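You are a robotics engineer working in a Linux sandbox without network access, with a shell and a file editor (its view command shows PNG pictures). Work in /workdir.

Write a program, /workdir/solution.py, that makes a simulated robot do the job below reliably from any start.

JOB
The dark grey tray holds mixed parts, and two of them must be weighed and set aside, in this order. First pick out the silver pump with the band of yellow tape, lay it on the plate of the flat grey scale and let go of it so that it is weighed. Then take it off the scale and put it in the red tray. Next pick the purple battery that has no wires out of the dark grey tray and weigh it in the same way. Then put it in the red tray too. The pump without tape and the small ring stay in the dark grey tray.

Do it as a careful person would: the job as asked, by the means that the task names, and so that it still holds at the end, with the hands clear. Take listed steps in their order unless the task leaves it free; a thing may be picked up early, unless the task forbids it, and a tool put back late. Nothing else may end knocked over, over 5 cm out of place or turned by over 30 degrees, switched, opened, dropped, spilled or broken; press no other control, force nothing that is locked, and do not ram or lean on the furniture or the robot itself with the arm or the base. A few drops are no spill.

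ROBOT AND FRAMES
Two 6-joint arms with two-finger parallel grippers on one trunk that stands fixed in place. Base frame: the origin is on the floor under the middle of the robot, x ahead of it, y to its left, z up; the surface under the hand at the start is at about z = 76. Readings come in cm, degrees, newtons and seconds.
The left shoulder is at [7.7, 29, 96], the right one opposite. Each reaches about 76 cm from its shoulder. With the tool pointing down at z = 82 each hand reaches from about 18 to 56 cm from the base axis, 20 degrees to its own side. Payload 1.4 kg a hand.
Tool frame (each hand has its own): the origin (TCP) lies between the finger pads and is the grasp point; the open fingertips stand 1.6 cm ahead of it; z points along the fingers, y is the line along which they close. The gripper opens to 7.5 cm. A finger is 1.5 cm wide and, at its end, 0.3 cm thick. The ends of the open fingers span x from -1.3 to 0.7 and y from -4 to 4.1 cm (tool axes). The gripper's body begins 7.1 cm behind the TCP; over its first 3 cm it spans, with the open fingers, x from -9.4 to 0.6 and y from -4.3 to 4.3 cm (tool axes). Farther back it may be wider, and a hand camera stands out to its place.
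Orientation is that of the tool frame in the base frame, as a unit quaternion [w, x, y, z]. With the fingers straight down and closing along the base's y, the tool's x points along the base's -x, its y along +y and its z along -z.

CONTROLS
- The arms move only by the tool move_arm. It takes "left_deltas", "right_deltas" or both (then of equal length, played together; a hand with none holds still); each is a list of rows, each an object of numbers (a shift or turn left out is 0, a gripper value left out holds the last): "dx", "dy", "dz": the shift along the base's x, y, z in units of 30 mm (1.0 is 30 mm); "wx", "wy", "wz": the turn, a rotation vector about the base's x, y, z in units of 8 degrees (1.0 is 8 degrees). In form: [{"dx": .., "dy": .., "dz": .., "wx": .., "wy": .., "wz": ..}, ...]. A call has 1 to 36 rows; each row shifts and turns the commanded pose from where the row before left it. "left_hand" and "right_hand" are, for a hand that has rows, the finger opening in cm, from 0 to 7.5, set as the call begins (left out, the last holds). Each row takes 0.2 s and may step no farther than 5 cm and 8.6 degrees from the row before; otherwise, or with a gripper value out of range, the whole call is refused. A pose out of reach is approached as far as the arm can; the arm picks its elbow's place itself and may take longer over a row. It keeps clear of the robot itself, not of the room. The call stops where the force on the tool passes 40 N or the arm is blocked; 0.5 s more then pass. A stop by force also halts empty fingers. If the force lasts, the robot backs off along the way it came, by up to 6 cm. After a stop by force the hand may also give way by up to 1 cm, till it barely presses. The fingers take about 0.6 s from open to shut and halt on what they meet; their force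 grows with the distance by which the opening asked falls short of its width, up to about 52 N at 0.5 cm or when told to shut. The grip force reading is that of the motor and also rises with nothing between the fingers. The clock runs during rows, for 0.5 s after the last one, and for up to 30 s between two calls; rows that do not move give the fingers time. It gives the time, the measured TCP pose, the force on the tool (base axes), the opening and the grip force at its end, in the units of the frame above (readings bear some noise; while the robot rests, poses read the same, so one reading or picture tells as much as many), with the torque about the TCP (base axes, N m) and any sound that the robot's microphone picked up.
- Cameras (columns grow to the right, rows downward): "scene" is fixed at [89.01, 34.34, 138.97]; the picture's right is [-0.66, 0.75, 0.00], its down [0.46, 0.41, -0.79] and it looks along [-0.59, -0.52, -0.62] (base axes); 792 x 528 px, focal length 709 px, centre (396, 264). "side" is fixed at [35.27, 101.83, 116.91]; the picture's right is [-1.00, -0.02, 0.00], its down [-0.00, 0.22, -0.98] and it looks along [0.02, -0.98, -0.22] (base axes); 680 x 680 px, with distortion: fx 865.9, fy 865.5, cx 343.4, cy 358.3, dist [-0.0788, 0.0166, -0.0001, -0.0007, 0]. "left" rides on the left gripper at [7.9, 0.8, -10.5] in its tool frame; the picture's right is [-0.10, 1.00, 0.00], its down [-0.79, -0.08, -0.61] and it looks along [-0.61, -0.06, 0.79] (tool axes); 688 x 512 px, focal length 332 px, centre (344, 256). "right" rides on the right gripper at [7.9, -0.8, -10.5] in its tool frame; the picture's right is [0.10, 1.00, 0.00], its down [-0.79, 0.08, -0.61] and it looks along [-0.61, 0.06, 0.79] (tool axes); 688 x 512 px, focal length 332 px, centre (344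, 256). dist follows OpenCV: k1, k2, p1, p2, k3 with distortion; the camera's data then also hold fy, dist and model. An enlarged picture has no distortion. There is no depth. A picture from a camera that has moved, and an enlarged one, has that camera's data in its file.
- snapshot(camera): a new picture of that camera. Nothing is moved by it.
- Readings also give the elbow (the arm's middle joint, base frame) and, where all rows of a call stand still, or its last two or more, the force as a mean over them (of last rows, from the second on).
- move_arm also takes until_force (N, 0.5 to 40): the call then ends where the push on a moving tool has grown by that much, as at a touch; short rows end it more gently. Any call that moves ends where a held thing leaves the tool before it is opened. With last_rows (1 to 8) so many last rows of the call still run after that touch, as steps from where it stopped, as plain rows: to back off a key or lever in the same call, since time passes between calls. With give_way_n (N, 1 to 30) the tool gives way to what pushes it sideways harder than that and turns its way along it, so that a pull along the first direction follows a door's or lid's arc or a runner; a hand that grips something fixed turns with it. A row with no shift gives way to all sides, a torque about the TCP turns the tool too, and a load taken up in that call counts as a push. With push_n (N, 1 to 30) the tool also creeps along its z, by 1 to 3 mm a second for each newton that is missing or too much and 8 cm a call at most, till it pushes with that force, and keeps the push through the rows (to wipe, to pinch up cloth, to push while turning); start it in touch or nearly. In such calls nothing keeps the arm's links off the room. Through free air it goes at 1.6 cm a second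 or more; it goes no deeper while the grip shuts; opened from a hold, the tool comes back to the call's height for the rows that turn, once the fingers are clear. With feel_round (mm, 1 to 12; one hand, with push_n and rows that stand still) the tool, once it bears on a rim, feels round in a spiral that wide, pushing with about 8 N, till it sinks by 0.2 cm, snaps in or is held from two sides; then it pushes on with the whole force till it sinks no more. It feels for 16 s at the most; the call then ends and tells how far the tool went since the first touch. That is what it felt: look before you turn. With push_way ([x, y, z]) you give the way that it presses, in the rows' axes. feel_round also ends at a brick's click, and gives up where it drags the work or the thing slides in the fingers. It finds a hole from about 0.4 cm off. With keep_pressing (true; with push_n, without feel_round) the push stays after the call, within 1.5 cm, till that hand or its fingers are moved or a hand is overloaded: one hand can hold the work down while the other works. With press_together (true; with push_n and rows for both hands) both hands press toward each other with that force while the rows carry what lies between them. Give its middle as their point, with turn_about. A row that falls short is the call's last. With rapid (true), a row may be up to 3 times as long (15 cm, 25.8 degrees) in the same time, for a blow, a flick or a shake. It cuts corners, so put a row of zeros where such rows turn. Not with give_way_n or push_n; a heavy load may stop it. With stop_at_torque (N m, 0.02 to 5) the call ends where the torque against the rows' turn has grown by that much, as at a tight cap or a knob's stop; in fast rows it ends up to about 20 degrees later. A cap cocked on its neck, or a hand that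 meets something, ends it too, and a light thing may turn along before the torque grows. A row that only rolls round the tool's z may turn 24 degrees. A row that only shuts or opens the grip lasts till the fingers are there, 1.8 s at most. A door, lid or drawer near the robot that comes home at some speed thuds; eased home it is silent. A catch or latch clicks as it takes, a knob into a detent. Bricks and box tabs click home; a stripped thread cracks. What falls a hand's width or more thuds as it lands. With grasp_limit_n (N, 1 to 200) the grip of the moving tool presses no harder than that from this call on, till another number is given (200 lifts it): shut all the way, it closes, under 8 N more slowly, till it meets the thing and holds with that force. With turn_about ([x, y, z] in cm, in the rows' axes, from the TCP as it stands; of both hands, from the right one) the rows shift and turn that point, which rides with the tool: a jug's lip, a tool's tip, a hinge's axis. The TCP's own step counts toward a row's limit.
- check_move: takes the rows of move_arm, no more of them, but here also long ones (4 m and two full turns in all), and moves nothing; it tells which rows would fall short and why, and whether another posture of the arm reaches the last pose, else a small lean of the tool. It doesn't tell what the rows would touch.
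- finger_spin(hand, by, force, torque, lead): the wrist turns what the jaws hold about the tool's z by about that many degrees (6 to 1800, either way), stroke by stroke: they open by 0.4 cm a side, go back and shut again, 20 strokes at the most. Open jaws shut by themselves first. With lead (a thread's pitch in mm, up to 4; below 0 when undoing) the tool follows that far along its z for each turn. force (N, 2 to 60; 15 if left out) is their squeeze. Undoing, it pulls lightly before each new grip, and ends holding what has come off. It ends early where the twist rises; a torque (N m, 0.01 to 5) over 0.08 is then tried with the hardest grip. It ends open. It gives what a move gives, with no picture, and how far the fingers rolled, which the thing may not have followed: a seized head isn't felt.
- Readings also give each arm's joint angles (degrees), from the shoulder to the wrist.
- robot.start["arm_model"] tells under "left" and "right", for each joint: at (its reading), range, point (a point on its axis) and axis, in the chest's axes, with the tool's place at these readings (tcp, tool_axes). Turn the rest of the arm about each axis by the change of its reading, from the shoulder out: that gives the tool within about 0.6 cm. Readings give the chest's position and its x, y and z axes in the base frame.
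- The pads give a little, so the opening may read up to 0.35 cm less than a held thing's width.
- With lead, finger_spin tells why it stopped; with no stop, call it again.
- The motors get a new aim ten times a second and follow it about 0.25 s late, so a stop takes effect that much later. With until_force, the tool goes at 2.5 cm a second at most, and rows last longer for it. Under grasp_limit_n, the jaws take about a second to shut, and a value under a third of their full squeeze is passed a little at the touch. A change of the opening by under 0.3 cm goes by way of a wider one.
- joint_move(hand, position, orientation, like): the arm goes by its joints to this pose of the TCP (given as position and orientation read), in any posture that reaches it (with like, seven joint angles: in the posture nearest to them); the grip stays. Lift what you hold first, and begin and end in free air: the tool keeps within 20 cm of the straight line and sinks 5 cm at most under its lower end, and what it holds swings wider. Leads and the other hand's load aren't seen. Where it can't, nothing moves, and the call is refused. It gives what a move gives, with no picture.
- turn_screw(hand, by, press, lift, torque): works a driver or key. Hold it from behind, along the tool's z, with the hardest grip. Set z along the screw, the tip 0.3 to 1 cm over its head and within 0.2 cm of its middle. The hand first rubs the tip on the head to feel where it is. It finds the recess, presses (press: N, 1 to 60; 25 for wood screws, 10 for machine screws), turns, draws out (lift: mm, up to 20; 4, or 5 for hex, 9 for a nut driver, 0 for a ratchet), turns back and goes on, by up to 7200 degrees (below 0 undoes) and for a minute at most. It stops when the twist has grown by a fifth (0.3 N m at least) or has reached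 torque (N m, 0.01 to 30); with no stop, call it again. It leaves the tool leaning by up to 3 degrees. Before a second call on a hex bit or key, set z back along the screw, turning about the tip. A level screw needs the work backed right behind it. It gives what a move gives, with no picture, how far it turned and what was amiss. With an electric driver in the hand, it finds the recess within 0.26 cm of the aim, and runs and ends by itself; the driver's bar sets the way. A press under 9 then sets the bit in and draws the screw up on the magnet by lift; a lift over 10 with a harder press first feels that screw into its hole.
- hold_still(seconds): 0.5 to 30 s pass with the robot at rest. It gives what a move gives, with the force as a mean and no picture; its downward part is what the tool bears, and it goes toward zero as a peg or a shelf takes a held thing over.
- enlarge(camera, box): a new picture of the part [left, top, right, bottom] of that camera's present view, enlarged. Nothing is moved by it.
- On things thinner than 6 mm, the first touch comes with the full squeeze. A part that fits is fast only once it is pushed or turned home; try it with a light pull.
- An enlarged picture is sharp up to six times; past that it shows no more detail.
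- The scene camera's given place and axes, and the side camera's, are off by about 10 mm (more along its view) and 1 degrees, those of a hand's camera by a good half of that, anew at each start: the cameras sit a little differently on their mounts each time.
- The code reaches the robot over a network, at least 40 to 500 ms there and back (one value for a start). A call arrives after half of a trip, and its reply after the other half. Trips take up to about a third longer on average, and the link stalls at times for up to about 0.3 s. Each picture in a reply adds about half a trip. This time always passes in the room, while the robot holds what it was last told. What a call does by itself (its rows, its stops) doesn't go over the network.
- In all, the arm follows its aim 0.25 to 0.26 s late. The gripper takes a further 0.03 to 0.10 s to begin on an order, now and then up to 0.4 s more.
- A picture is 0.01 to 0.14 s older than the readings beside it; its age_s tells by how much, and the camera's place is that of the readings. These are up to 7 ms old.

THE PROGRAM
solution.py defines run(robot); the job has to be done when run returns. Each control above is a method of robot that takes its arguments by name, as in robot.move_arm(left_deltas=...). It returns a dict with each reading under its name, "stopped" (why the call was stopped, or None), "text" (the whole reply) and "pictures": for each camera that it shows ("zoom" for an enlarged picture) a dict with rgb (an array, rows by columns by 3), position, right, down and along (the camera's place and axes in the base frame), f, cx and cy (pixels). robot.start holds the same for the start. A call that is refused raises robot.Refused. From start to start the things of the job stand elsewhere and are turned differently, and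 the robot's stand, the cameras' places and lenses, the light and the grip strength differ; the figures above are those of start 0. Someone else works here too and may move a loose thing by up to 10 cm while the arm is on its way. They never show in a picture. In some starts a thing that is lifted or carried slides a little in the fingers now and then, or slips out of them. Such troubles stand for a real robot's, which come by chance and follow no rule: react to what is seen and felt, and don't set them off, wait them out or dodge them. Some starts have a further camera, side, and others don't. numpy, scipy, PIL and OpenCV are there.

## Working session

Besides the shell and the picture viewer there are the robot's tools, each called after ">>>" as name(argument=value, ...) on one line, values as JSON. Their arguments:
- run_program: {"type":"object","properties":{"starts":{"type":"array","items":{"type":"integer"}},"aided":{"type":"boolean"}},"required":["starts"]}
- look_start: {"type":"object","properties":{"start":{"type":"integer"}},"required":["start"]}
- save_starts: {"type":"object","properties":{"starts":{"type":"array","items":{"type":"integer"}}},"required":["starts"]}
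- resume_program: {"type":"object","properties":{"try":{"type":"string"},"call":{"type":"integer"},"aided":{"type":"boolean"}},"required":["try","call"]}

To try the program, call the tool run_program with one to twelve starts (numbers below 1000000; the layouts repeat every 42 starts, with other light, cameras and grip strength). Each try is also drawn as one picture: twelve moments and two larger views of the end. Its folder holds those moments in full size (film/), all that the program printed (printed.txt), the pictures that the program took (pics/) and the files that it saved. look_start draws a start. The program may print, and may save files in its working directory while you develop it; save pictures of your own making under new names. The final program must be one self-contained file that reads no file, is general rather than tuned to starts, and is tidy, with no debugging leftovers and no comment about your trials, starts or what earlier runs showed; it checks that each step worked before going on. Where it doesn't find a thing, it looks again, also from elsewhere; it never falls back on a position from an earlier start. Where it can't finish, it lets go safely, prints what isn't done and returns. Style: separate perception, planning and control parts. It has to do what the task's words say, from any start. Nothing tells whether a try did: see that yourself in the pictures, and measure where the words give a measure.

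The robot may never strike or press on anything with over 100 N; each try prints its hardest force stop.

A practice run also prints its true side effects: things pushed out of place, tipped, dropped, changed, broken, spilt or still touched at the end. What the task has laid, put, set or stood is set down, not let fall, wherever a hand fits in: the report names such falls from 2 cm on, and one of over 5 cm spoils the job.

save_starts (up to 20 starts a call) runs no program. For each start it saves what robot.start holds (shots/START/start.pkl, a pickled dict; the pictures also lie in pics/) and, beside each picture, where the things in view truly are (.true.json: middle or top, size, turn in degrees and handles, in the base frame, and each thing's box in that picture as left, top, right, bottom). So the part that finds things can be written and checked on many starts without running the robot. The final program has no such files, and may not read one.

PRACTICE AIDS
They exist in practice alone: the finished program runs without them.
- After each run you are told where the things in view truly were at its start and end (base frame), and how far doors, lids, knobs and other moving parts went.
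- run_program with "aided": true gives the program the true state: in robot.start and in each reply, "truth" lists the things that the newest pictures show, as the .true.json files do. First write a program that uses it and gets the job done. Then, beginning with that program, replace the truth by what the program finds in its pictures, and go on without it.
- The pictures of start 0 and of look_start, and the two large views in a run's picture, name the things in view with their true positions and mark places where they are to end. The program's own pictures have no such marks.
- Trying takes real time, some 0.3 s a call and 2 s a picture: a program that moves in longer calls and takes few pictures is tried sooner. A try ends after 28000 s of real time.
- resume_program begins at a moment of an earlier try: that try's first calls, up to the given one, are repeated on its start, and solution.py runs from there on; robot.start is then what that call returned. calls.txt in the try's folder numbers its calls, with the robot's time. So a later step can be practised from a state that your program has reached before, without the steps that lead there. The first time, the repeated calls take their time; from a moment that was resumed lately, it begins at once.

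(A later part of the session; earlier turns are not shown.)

```bash
cd /workdir; awk '$1>335 && $1<416' runs/039_start1413/log.txt | grep -v TEXT | cut -c1-200 | sed -E "s/\('yellow[^)]*\)//" | head -70
```

```text
 336.3 #220 l 1 [54.64 12.09 79.88 yaw-86.2 roll14.9 pitch35.3] lag [ 0.04 -0.   -0.55 -0.32  0.28  0.12] w2.10 g0 F [ 0. -0.  0.]
 337.3 #221 l 1 [54.65 12.13 79.87 yaw-86.2 roll14.9 pitch35.3] lag [ 0.01  0.04 -0.27 -0.32  0.28  0.12] w2.10 g0 F [ 1. -0. -0.]
 338.2 #222 l 1 [54.73 12.16 79.89 yaw-86.2 roll15.2 pitch35.4] lag [ 0.05  0.06  0.03 -0.41  0.01  0.11] w2.10 g0 F [-1.  1.  1.]
 339.2 #223 l 1 [54.89 12.06 79.94 yaw-86.2 roll15.6 pitch35.4] lag [ 0.19 -0.04  0.38 -0.35 -0.4   0.17] w2.10 g0 F [-1.  0.  2.]
 340.2 #224 l 1 [55.04 12.04 79.79 yaw-86.1 roll15.8 pitch35.7] lag [ 0.37 -0.06  0.56 -0.6  -0.67  0.13] w2.10 g0 F [0. 0. 2.]
 341.2 #225 l 1 [54.98 12.03 79.50 yaw-86.1 roll15.9 pitch35.6] lag [ 0.4  -0.06  0.55 -0.52 -0.74  0.17] w2.10 g0 F [1. 0. 2.]
 342.2 #226 l 1 [54.94 11.97 79.42 yaw-86.3 roll15.9 pitch35.6] lag [ 0.44 -0.12  0.6  -0.58 -0.72 -0.02] w2.10 g0 F [ 0. -0.  2.]
 343.1 #227 l 1 [54.87 12.06 79.27 yaw-86.1 roll15.8 pitch35.7] lag [ 0.43 -0.02  0.55 -0.6  -0.67  0.13] w2.10 g0 F [0. 0. 2.]
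 344.1 #228 l 1 [54.83 12.02 79.21 yaw-86.1 roll15.9 pitch35.6] lag [ 0.42 -0.06  0.57 -0.52 -0.74  0.17] w2.10 g0 F [0. 0. 2.]
 344.1   track pic55 dark grey tray True 89/66/67 (49.99 11.43 76.00 y0.9 p0.0) TRUE (50.00 12.00 76.00 y0.0 p0.0) err [ 0.    0.   -0.43  2.47  0.6   0.  ] 0.6s
 344.1   track_part pic55 True 80/97/24 (5.42 -0.21 1.02 y92.0 p-0.1) TRUE (5.40 -0.10 1.00 y-89.0 p0.0)
 344.1 > nudge [54.68 11.85 79.33 yaw-87.1 roll15.0 pitch35.1]
 346.5 #230 l 2 [54.47 11.99 78.75 yaw-86.6 roll14.8 pitch34.8] lag [ 0.34  0.17  0.21 -0.02 -0.87  0.82] w2.10 g0 F [-3. -0.  1.]
 346.5   track pic56 dark grey tray True 86/52/66 (50.03 11.28 76.00 y1.0 p0.0) TRUE (50.00 12.00 76.00 y0.0 p0.0) err [ 0.    0.   -0.39  2.04  0.73  0.  ] 0.5s
 346.5   track_part pic56 True 0/0/0 (5.42 -0.21 1.02 y92.0 p-0.1) TRUE (5.40 -0.10 1.00 y-89.0 p0.0)
 346.5 > nudge [54.87 11.72 78.79 yaw-87.0 roll15.0 pitch35.1]
 348.4 #232 l 2 [54.64 11.83 78.46 yaw-86.7 roll14.5 pitch35.2] lag [ 0.16  0.19  0.12 -0.51 -0.57  0.93] w2.10 g0 F [-5.  0.  1.]
 348.4   track pic57 dark grey tray True 88/51/61 (49.98 11.26 76.00 y1.0 p0.0) TRUE (50.00 12.00 76.00 y0.0 p0.0) err [ 0.    0.   -0.39  2.01  0.75  0.  ] 0.7s
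 348.4   track_part pic57 True 0/0/0 (5.42 -0.21 1.02 y92.0 p-0.1) TRUE (5.40 -0.10 1.00 y-89.0 p0.0)
 348.4 > nudge [54.91 11.70 78.46 yaw-87.0 roll15.0 pitch35.1]
 350.4 #234 l 2 [55.08 11.79 78.51 yaw-86.9 roll14.9 pitch35.1] lag [ 0.35  0.22  0.3  -0.71 -0.54  0.91] w2.10 g0 F [-7.  1.  2.]
 350.4   track pic58 dark grey tray True 91/51/59 (49.97 11.29 76.00 y1.0 p0.0) TRUE (50.00 12.00 76.00 y0.0 p0.0) err [ 0.    0.   -0.37  2.03  0.77  0.  ] 0.7s
 350.4   track_part pic58 True 0/0/0 (5.42 -0.21 1.02 y92.0 p-0.1) TRUE (5.40 -0.10 1.00 y-89.0 p0.0)
 350.4 > sink [54.91 11.73 78.41 yaw-87.0 roll15.0 pitch35.1] 0.08
 352.5 #236 l 1 [55.08 11.75 78.53 yaw-87.1 roll15.0 pitch35.0] lag [ 0.39  0.19  0.38 -0.61 -0.67  0.79] w2.10 g0 F [-3.  0.  1.]
 353.4 #237 l 1 [55.03 11.73 78.50 yaw-87.1 roll14.9 pitch35.0] lag [ 0.39  0.17  0.44 -0.61 -0.52  0.74] w2.10 g0 F [-0.  1.  2.]
 354.4 #238 l 1 [55.02 11.71 78.49 yaw-87.1 roll14.9 pitch35.0] lag [ 0.41  0.15  0.51 -0.61 -0.52  0.74] w2.10 g0 F [-1.  0.  1.]
 355.4 #239 l 1 [55.18 11.79 78.52 yaw-87.0 roll15.2 pitch35.0] lag [ 0.28  0.13  0.18 -0.19 -0.46  0.32] w2.10 g0 F [-1.  1.  0.]
 357.6 #240 l 5 [55.20 11.82 78.48 yaw-87.0 roll15.3 pitch35.1] lag [ 0.3   0.16  0.14 -0.34 -0.61  0.35] w1.28 g34 F [-2.  1.  2.]
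 357.6    WATCH None  ('bare b', [55.7, 11.9, 77.0], -89.0, 2) ('bare p', [50.1, 15.3, 77.5], -1.0, 0)
 357.6 PLAN escape [ 0.08 -1.6   0.  ]
 357.6 > lift_off
 358.7 #242 l 1 [55.19 11.74 78.50 yaw-87.1 roll15.3 pitch35.2] lag [ 0.17  0.11 -0.19 -0.25 -0.26  0.27] w1.28 g34 F [ 1. -1.  0.]
 359.7 #243 l 1 [55.23 11.78 78.53 yaw-87.0 roll15.4 pitch35.2] lag [ 0.09  0.18 -0.51 -0.22  0.05  0.29] w1.28 g34 F [ 3. -0. -2.]
 360.7 #244 l 1 [55.21 11.77 78.54 yaw-87.0 roll15.4 pitch35.2] lag [-0.04  0.2  -0.85 -0.12  0.44  0.29] w1.28 g34 F [-1.  1. -1.]
 361.7 #245 l 1 [55.28 11.72 78.67 yaw-87.0 roll15.6 pitch35.3] lag [-0.08  0.18 -1.07 -0.03  0.64  0.26] w1.28 g34 F [ 3. -1. -2.]
 362.6 #246 l 1 [55.37 11.73 79.02 yaw-87.0 roll15.9 pitch35.3] lag [-0.1   0.22 -1.07  0.05  0.68  0.28] w1.28 g34 F [ 5.  0. -2.]
 362.6    WATCH None  ('bare b', [55.8, 11.9, 77.4], -89.0, 2) ('bare p', [50.1, 15.3, 77.5], -1.0, 0)
 362.6 > nudge [55.28 10.22 79.88 yaw-87.0 roll15.3 pitch35.1] 0.4
 364.7 #248 l 6 [55.06 10.39 79.68 yaw-86.8 roll15.3 pitch35.4] lag [-0.32  0.36 -1.25 -0.18  0.55  0.09] w1.28 g34 F [-1.  0. -2.]
 364.7 > nudge [55.06 10.39 84.64 yaw-86.8 roll15.3 pitch35.4]
 366.7 #249 l 6 [55.17 10.33 84.51 yaw-86.9 roll15.2 pitch35.3] lag [-0.21  0.3  -1.38 -0.07  0.61  0.01] w1.28 g34 F [ 0.  1. -2.]
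 366.7    WATCH None  ('bare b', [55.7, 10.6, 82.9], -88.0, 3) ('bare p', [50.1, 15.3, 77.5], -1.0, 0)
 366.7   held_part pic59 71/82/100 71/82/100 (0.15 0.01 -0.06 y-0.5 p-1.2)
 366.7    WATCH None  ('bare b', [55.7, 10.6, 82.9], -88.0, 3) ('bare p', [50.1, 15.3, 77.5], -1.0, 0)
 366.7 > lay bare battery red tray
 366.7 PLAN laying red tray ('(3.60 -2.40 1.32 y-15.0 p-7.0)', '[39.62 -25.73 78.79 yaw-57.3 roll-0.1 pitch40.8]', array([59.09, 76.14, 33.26, 29.83, 91.16,  1.43])) 0.0s
 372.4 #253 l 19 [39.75 -25.58 85.25 yaw-57.2 roll0.1 pitch41.4] lag [ 0.13  0.15  0.26 -0.42 -0.46  0.03] w1.28 g29 F [-3.  5.  0.]
 372.4   held_part pic60 73/74/100 71/74/100 (0.44 -0.01 0.20 y-0.0 p0.8)
 372.4   track pic61 red tray True 87/85/91 (40.77 -31.17 76.00 y140.0 p0.0) TRUE (41.00 -30.30 76.00 y-41.0 p0.0) err [ 0.    0.   -1.18  3.41 -0.56  0.  ] 0.6s
 372.4   detect_part pic61 taped pump 78/92/71 73/92/57 89/90/70 ('red tray', '(0.67 1.03 1.51 y178.3 p0.0)', 'TRUE (0.64 0.87 1.50 y179.0 p0.0)') 0.7s
 372.4 > nudge [39.48 -26.90 83.24 yaw-54.5 roll-0.1 pitch41.6]
 376.1 #256 l 3 [39.45 -26.48 83.28 yaw-53.9 roll0.2 pitch41.1] lag [ 0.17  0.32  0.3   0.04 -0.04  0.36] w1.28 g29 F [-5.  8. -0.]
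 376.1   held_part pic62 69/79/100 71/79/100 (0.34 -0.01 0.04 y-0.3 p4.4)
 376.1   track pic63 red tray True 85/80/89 (40.66 -31.29 76.00 y139.9 p0.0) TRUE (41.00 -30.30 76.00 y-41.0 p0.0) err [ 0.    0.   -1.18  3.36 -0.58  0.  ] 0.7s
 376.1 > nudge [39.50 -27.22 80.66 yaw-54.3 roll-0.2 pitch45.9]
 379.2 #259 l 4 [39.50 -27.32 80.55 yaw-54.3 roll-0.2 pitch46.1] lag [ 0.03  0.46 -1.41  1.1   0.6   0.51] w1.28 g29 F [ 5. -8. -1.]
 379.2   held_part pic64 37/63/100 75/68/100 (-0.07 0.03 1.35 y-0.5 p28.1)
 379.2   track pic65 red tray True 91/76/82 (40.79 -31.43 76.00 y139.9 p0.0) TRUE (41.00 -30.30 76.00 y-41.0 p0.0) err [ 0.    0.   -1.36  3.51 -0.35  0.  ] 0.6s
 379.2 > touch_down [39.70 -27.40 77.40 yaw-54.0 roll-0.8 pitch74.0]
 379.2 > nudge [39.70 -27.40 77.80 yaw-54.0 roll-0.8 pitch74.0]
 383.7 #262 l 11 [39.54 -27.16 80.99 yaw-54.9 roll0.3 pitch68.8] lag [-0.23  0.63  1.78  5.62  3.18  0.21] w1.28 g29 F [-7. 12. 25.]
 384.6 #263 l 1 [39.56 -27.15 80.97 yaw-54.8 roll0.4 pitch68.8] lag [-0.21  0.64  2.06  5.7   3.14  0.28] w1.28 g28 F [-8. 15. 27.]
 385.6 #264 l 1 [39.56 -27.15 80.95 yaw-54.9 roll0.3 pitch68.8] lag [-0.21  0.64  2.34  5.68  3.14  0.13] w1.28 g28 F [-11.  17.  28.]
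 386.6 #265 l 1 [39.56 -27.15 80.91 yaw-54.8 roll0.4 pitch68.8] lag [-0.21  0.64  2.6   5.7   3.14  0.28] w1.28 g28 F [-12.  19.  30.]
 387.5 SETBACK stopped in row 2 (left hand): the force on the tool passed its limit at 40 N (the readings are from after the stop); the commanded pose is now the measured one
 389.3 #267 l 5 [39.19 -26.88 80.58 yaw-55.1 roll0.6 pitch66.4] lag [ 0.01 -0.01  0.03 -0.13 -0.04 -0.03] w1.28 g29 F [ 0. -1.  4.]
 389.3    WATCH None  ('bare b', [40.3, -26.9, 79.3], -56.0, 35) ('bare p', [50.1, 15.3, 77.5], -1.0, 0)
 389.3 > nudge [39.19 -26.88 83.30 yaw-55.1 roll0.6 pitch66.4]
 391.0 #269 l 4 [39.56 -27.34 83.71 yaw-55.2 roll0.3 pitch69.1] lag [ 0.28 -0.3  -0.48 -1.85 -0.94  0.01] w1.28 g29 F [ 1. -4. -2.]
```

```bash
cd /workdir; ls; ls src dev; wc -l src/*.py
```

```text
dev
pics
runs
shots
solution.py
src
src_v1
src_v2
src_v3
src_v4
src_v5
src_v6
src_v7
src_v8
src_v9
start0
dev:
aud.py
base0.py
bp.py
bpv.py
bt.py
build.py
bz.py
cc.py
cl.py
cm.py
common.py
dp.py
dr.py
e1.py
e2.py
e3.py
e4.py
e5.py
e6.py
e7.py
ed.py
ex1.py
ex2.py
fing.log
fing.py
fr.py
fx.py
fx2.py
fx3.py
fx4.py
fx5.py
fx6.py
gp.py
jm.py
jm2.py
mkres.py
ns.py
nz.py
ov.py
p0.py
p1.py
pb.py
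rel.py
rl.py
rl2.py
rl3.py
rl4.py
rl5.py
rl6.py
rp.py
sb.py
seg.sh
seq.py
seq2.py
sk.py
sl.py
sol.py
sol_old.py
sv.py
t1.py
t2.py
t3.py
t4.py
t5.py
t6.py
t7.py
t8.py
tl.sh
tt.py
un.py
wg.py
x.py
yt.py
yt2.py
yt3.py
zv.py

src:
10_geometry.py
20_shapes.py
30_perception.py
40_planning.py
50_control.py
devlog.py
droptest.py
rolltest.py
   126 src/10_geometry.py
   207 src/20_shapes.py
   486 src/30_perception.py
   359 src/40_planning.py
   573 src/50_control.py
   106 src/devlog.py
    31 src/droptest.py
    24 src/rolltest.py
  1912 total
```

```bash
cd /workdir; cat src/10_geometry.py src/20_shapes.py; cat dev/ed.py dev/build.py
```

```text
"""Weighs the taped pump and then the bare battery, and sets each aside in the red tray.

Perception fits known shapes to the edges and colours in the hand cameras' pictures. Each fit also tells
how far the hand truly is from where its motors say. Planning chooses the hand, the grasp and the spot to
lay the part on, by reach and clearance. Control moves in short, checked steps and starts a step anew
when a part has been moved or has slipped. If the pump without tape has rolled meanwhile, it is turned
back to how it lay. Lengths are in cm and angles in degrees.
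"""
from collections import namedtuple
from contextlib import suppress
from functools import cached_property

import cv2
import numpy as np
from numpy.linalg import inv, norm
from scipy.spatial import cKDTree
from scipy.spatial.transform import Rotation

# ======================================================================================================
# Geometry
# ======================================================================================================

UP = np.array([0.0, 0.0, 1.0])


def turn(vector):
    """Rotation matrix (or a stack of them) for a rotation vector."""
    vector = np.asarray(vector, float)
    return Rotation.from_rotvec(vector.reshape(-1, 3), degrees=True).as_matrix().reshape(vector.shape + (3,))


def turn_vector(matrix):
    return Rotation.from_matrix(matrix.reshape(-1, 3, 3)).as_rotvec(degrees=True).reshape(matrix.shape[:-1])


def unit(vector):
    return vector / np.maximum(norm(vector, axis=-1, keepdims=True), 1e-9)


def ramp(value, low, high):
    return np.clip((value - low) / (high - low), 0, 1)


def grid(*axes):
    """All combinations of the given values, one to a row."""
    return np.stack(np.meshgrid(*axes, indexing='ij'), -1).reshape(-1, len(axes)).astype(float)


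def pose(rotation=np.eye(3), position=(0, 0, 0)):
    """Homogeneous transform (or a stack of them)."""
    rotation, position = np.asarray(rotation, float), np.asarray(position, float)
    result = np.zeros(np.broadcast_shapes(rotation.shape[:-2], position.shape[:-1]) + (4, 4))
    result[..., :3, :3], result[..., :3, 3], result[..., 3, 3] = rotation, position, 1
    return result


def spin(axis, angle):
    """Transform that turns about axis 0, 1 or 2."""
    return pose(turn(np.multiply.outer(angle, np.eye(3)[axis])))


def flat_pose(x, y, z, yaw):
    return pose(position=np.stack(np.broadcast_arrays(x, y, z), -1)) @ spin(2, yaw)


def levelled(transform, z):
    """The pose at height z with the same heading, but neither pitch nor roll."""
    return flat_pose(*transform[:2, 3], z, np.degrees(np.arctan2(transform[1, 0], transform[0, 0])))


def shifted(transform, shift):
    return pose(position=shift) @ transform


def corrected(transform, error):
    """The transform shifted by error[:3] and turned about its own origin by error[3:], in base axes."""
    return pose(turn(error[..., 3:]) @ transform[..., :3, :3], transform[..., :3, 3] + error[..., :3])


def difference(target, start):
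    """The shift and the turn that take one pose to another, as `corrected` uses them."""
    rotation = target[..., :3, :3] @ np.swapaxes(start[..., :3, :3], -1, -2)
    return np.concatenate([target[..., :3, 3] - start[..., :3, 3], turn_vector(rotation)], -1)


def apart(one, other):
    """Distance and angle between two poses."""
    change = difference(one, other)
    return norm(change[:3]), norm(change[3:])


def apply(transform, points):
    return points @ np.swapaxes(transform[..., :3, :3], -1, -2) + transform[..., None, :3, 3]


def trace(corners, step):
    """An outline: evenly spaced points along a polyline, each followed by its direction."""
    corners = np.asarray(corners, float)
    run = np.r_[0, np.cumsum(norm(np.diff(corners, axis=0), axis=1))]
    count = max(2, int(run[-1] / step))
    at = (np.arange(count) + 0.5) * run[-1] / count
    piece = np.searchsorted(run, at) - 1
    along = unit(corners[piece + 1] - corners[piece])
    return np.c_[corners[piece] + along * (at - run[piece])[:, None], along]


def rounded_box(half, radius, z, step=0.5, grow=0.0):
    """Counterclockwise outline of a level rectangle with round corners."""
    corners = [[sx * (half[0] - radius) + (radius + grow) * np.cos(angle),
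                sy * (half[1] - radius) + (radius + grow) * np.sin(angle), z]
               for k, (sx, sy) in enumerate([(1, 1), (-1, 1), (-1, -1), (1, -1)])
               for angle in np.radians(90 * k + np.linspace(0, 90, 7))]
    return trace(corners + corners[:1], step)


def facing(outline, eye):
    """How squarely the wall under each point of a counterclockwise outline faces the eye."""
    return (unit(eye - outline[:, :3]) * np.cross(outline[:, 3:], UP)).sum(1)


def signed_distance(*beyond):
    """Signed distance to a solid, from how far a point lies beyond its faces in square directions."""
    beyond = np.stack(np.broadcast_arrays(*beyond))
    return np.sqrt((np.maximum(beyond, 0) ** 2).sum(0)) + np.minimum(beyond.max(0), 0)


# ======================================================================================================
# Shapes of the things and of the gripper
# ======================================================================================================

BENCH_Z = 76.0
FINGERTIP = 1.6
CAMERA_IN_TOOL = np.array([[7.9, 0.0, -10.5]])
CAMERA_RADIUS = 2.0
WIDE_OPEN = 7.5
EMPTY_WIDTH = 0.35
NOZZLE_RADIUS = 0.5
# Sections of a finger: z, the x of its back and front edges, and its thickness (tool frame).
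FINGER = np.array([(1.6, -0.8, 0.6, 0.3), (-1.2, -3.0, 0.65, 0.72), (-4.9, -6.0, 0.65, 2.35)])


class Bench:
    """The work surface. Like the trays and the scale, it can hold a part."""
    name, floor, height = 'bench', 0.0, 0.0
    place = pose(position=[0, 0, BENCH_Z])


class Tray:
    """An open box. Its frame lies in the middle of its foot, with x along its length.

    To tell it from things of a like size, a share (`purity`) of the points of its `face` must show its `finish`.
    """
    half, radius, wall, height, floor = np.array([7.5, 5.75]), 0.8, 0.3, 4.0, 0.3
    face = grid(np.linspace(-6, 6, 5), np.linspace(-4.4, 4.4, 4), [height])
    viewing_distance = 24.0

    def __init__(self, name, colour):
        self.name, self.colour, self.finish, self.place = name, colour, colour, None
        self.body, self.ground = ('red', 'not red') if colour == 'red' else ('not green', 'green')
        self.purity = 0.6 if colour == 'red' else 0.7

    def ring(self, grow, z=height, step=0.5):
        return rounded_box(self.half, self.radius, z, step, grow)

    def outline(self, eye):
        foot = self.ring(0, 0, 0.8)
        return np.vstack([self.ring(0), self.ring(-self.wall), foot[facing(foot, eye) > 0.12]])

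    def probes(self, eye):
        """Points on both sides of the silhouette, with the colours they should have."""
        outside = self.ring(0.17, step=0.8)
        return [(self.ring(-0.15, step=0.8)[:, :3], self.body), (outside[facing(outside, eye) < 0, :3], self.ground)]

    def signature(self, eye):
        """Points well inside and well outside, with the colours they should have."""
        outside = self.ring(1.2, step=2.5)
        return [(self.face, self.colour), (outside[facing(outside, eye) < 0, :3], self.ground)]

    def distance(self, points, from_inside):
        beyond = np.abs(points[..., :2]) - self.half
        if from_inside:
            return signed_distance(-beyond.max(-1) - self.wall, points[..., 2] - self.height)
        return signed_distance(beyond[..., 0], beyond[..., 1], points[..., 2] - self.height)

    def bears(self, part):
        """Whether the part lies inside, below the rim."""
        axis = apply(part.local, part.axis_points())
        return (np.abs(axis[:, :2]) < self.half).all() and axis[:, 2].max() < self.height


class Scale:
    """A flat plate. Its frame lies in the middle of its foot, with x pointing away from the display."""
    name, half, radius, height, floor = 'scale', np.array([10.98, 8.47]), 1.8, 1.8, 1.8
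    plate_middle, plate_half = np.array([1.8, 0.0]), np.array([7.0, 7.3])
    button = np.array([-8.6, -5.5, 2.0])
    face = grid(np.linspace(-9, 9, 10), np.linspace(-6.5, 6.5, 8), [height])
    viewing_distance = 30.0

    def __init__(self):
        self.finish, self.purity, self.place = 'plain', 0.53, None

    def ring(self, grow, step=0.5):
        return rounded_box(self.half, self.radius, self.height - 0.1, step, grow)

    def outline(self, eye):
        return self.ring(0)

    def probes(self, eye):
        return [(self.ring(-0.25, 1)[:, :3], 'not green'), (self.ring(0.25, 1)[:, :3], 'not pale')]

    def signature(self, eye):
        return [(grid(np.linspace(-9, 9, 5), np.linspace(-7, 7, 4), [self.height]), 'pale'),
                (self.ring(1.5, 3)[:, :3], 'not pale')]

    def distance(self, points, from_inside):
        beyond = np.abs(points[..., :2]) - self.half
        return signed_distance(beyond[..., 0], beyond[..., 1], points[..., 2] - self.height)

    def bears(self, part):
        """Whether the part lies wholly on the plate."""
        return (np.abs(apply(part.local, part.axis_points())[:, :2] - self.plate_middle) < self.plate_half - 0.5).all()


class Part:
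    """A cylinder with a coloured stretch, and perhaps a nozzle. Its frame lies in the cylinder's middle,
    with x along its axis. Its place is kept relative to whatever it lies in or on."""
    purity = 0.65

    def __init__(self, name, colour, radius, half, bevel, coloured, seams=(), nozzle=0.0):
        self.name, self.colour, self.radius, self.half, self.bevel = name, colour, radius, half, bevel
        self.coloured, self.seams, self.nozzle = coloured, seams, nozzle
        self.holder = self.local = None

    @property
    def place(self):
        return self.holder.place @ self.local

    @property
    def most_lean(self):
        """How far open fingers on both sides of it can lean before the lower one meets the floor."""
        return np.degrees(np.arcsin((self.radius - 0.15) / (self.radius + 0.87)))

    def skin(self, xs, angles, grow=0.0):
        """Surface points; angle 0 is the side towards z."""
        x, angle = grid(xs, np.radians(angles)).T
        return np.c_[x, (self.radius + grow) * np.sin(angle), (self.radius + grow) * np.cos(angle)]

    def outline(self, eye):
        """The edges that an eye on the z side sees."""
        edges = [trace(self.skin([0.15 - self.half, self.half - 0.15], [angle]), 0.2) for angle in (-82, 82)]
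        edges += [trace(self.skin([x], np.linspace(-60, 60, 9), -0.02), 0.25) for x in self.seams]
        for end in (-1, 1):
            if end * eye[0] - self.half > 0.3 * eye[2] and not (end > 0 and self.nozzle):
                edges.append(trace(self.skin([end * self.half], np.linspace(0, 360, 25), -self.bevel), 0.2))
            else:
                rim = self.skin([end * (self.half - self.bevel / 2)], np.linspace(-60, 60, 9), -0.05)
                edges.append(trace(rim, 0.15))
        return np.vstack(edges)

    def probes(self):
        """Points that should have the part's colour, and points round them that should not."""
        low, high = self.coloured
        stretch = np.linspace(low + 0.2, high - 0.2, 7)
        around = [self.skin(stretch, [-85, 85], 0.2), self.skin([high + 0.3, high + 0.7], [-40, 0, 40])]
        if low > -self.half:
            around.append(self.skin([low - 0.3], [-40, 0, 40]))
        on = self.skin(stretch, [-62, -42, -18, 18, 42, 62])
        return [(on, 'faintly ' + self.colour), (np.vstack(around), 'not ' + self.colour)]

    def lumps(self):
        """Convex pieces that cover the part, as corner points."""
        ring = np.arange(0, 360, 45)
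        pieces = [self.skin([-self.half - 0.1, self.half + 0.1], ring, 0.05)]
        return pieces + ([self.skin([self.half, self.half + self.nozzle], ring, -0.25)] if self.nozzle else [])

    def axis_points(self):
        return grid(np.linspace(0.5 * self.radius - self.half, self.half + self.nozzle - self.radius, 6), [0], [0])

    def grip_half(self, hold):
        """Half the width between fingers that hold the part across its middle, or by its ends."""
        return np.where(np.abs(hold[..., 0, 1]) > 0.7, self.half, self.radius)

    def distance(self, points):
        along = np.maximum(-self.half - points[..., 0], points[..., 0] - self.half - self.nozzle)
        return signed_distance(along, norm(points[..., 1:], axis=-1) - self.radius)


class BarePump(Part):
    """The pump without tape. It stands out only by its brightness; its terminals and spouts show its roll."""
    purity = 0.55
    terminals = grid([-3.32, -3.2, -3.08], [-0.82, 0.82], [-0.06, 0.06])
    # Pieces of the spouts: the y and z of the axis, the radius and the stretch along x.
    spouts = [(-0.355, 0.03, 0.53, (4.8, 5.5)), (-0.355, 0.03, 0.28, (3.5, 4.2)), (0.445, 0.35, 0.245, (3.3, 3.9))]
    # The angle between the flats of the casing, on which it lies still.
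    flat = 30.0

    def __init__(self):
        super().__init__('bare pump', 'silver', 1.2, 3.04, 0.12, (-3.04, 3.04), (0.1, 2.16), 2.96)

    def probes(self):
        stretch = np.linspace(0.2 - self.half, self.half - 0.2, 7)
        return [(self.skin(stretch, [-42, -18, 18, 42]), 'silver'), (grid([4.8, 5.1, 5.4], [0], [0]), 'silver'),
                (self.skin(stretch, [-85, 85], 0.2), 'not silver')]


def finger_outline(opening):
    """The fingers' edges as the hand's camera sees them."""
    edges = [([(0.6, 0.25, 1.5), (0.64, 0.71, -1.22), (0.65, 1.54, -3.2)], 0.2),
             ([(0.57, 0.08, 1.55), (0.57, 0.24, 1.55)], 0.03),
             ([(0.45, 0.02, 1.6), (-0.55, 0.02, 1.6)], 0.15),
             ([(-1.56, 0.09, 1.0), (-3.99, 0.09, -2.8)], 0.25)]
    return np.vstack([trace((np.array(corners) + [0, opening / 2, 0]) * [1, side, 1], step)
                      for corners, step in edges for side in (1, -1)])


def gripper_lumps(opening):
    """Convex pieces that cover the gripper, as corner points in the tool frame."""
    sections = [grid([back, front], [0, thick], [z]) for z, back, front, thick in FINGER]
    pieces = [np.vstack(sections[:2]), np.vstack(sections[1:]), grid([0.7, -9.4], [0, 2.6], [-4.9, -7.1])]
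    half = max(4.4, opening / 2 + 2.6)
    return ([(piece + [0, opening / 2, 0]) * [1, side, 1] for piece in pieces for side in (1, -1)]
            + [grid([0.7, -9.4], [-half, half], [-5.6, -9])])


def finger_skin(side):
    """Points on the outer face of a finger whose inner face lies at y = 0."""
    points = []
    for z in (1.6, 0.8, 0, -0.8, -1.6, -2.2, -2.9, -3.8, -4.9):
        back, front, thick = [np.interp(-z, -FINGER[:, 0], FINGER[:, k]) for k in (1, 2, 3)]
        points += [(x, side * thick, z) for x in np.linspace(back, front, 4)]
    return np.array(points + [(-9.4, side * 2.4, -4.9)])


def sub(path, old, new, n=1):
    path='/workdir/'+path
    s=open(path).read(); assert s.count(old)==n,(path,old,s.count(old)); open(path,'w').write(s.replace(old,new))
G='src/10_geometry.py'; S='src/20_shapes.py'; P='src/30_perception.py'; L='src/40_planning.py'; C='src/50_control.py'; D='src/devlog.py'
import glob,sys
src=''.join(open(f).read() for f in sorted(glob.glob('/workdir/src/[0-9]*.py')))
open('/workdir/dev/sol.py','w').write(src)
if len(sys.argv)>1:
    open('/workdir/solution.py','w').write(src+(open('/workdir/src/devlog.py').read() if sys.argv[1]=='dev' else ''))
```

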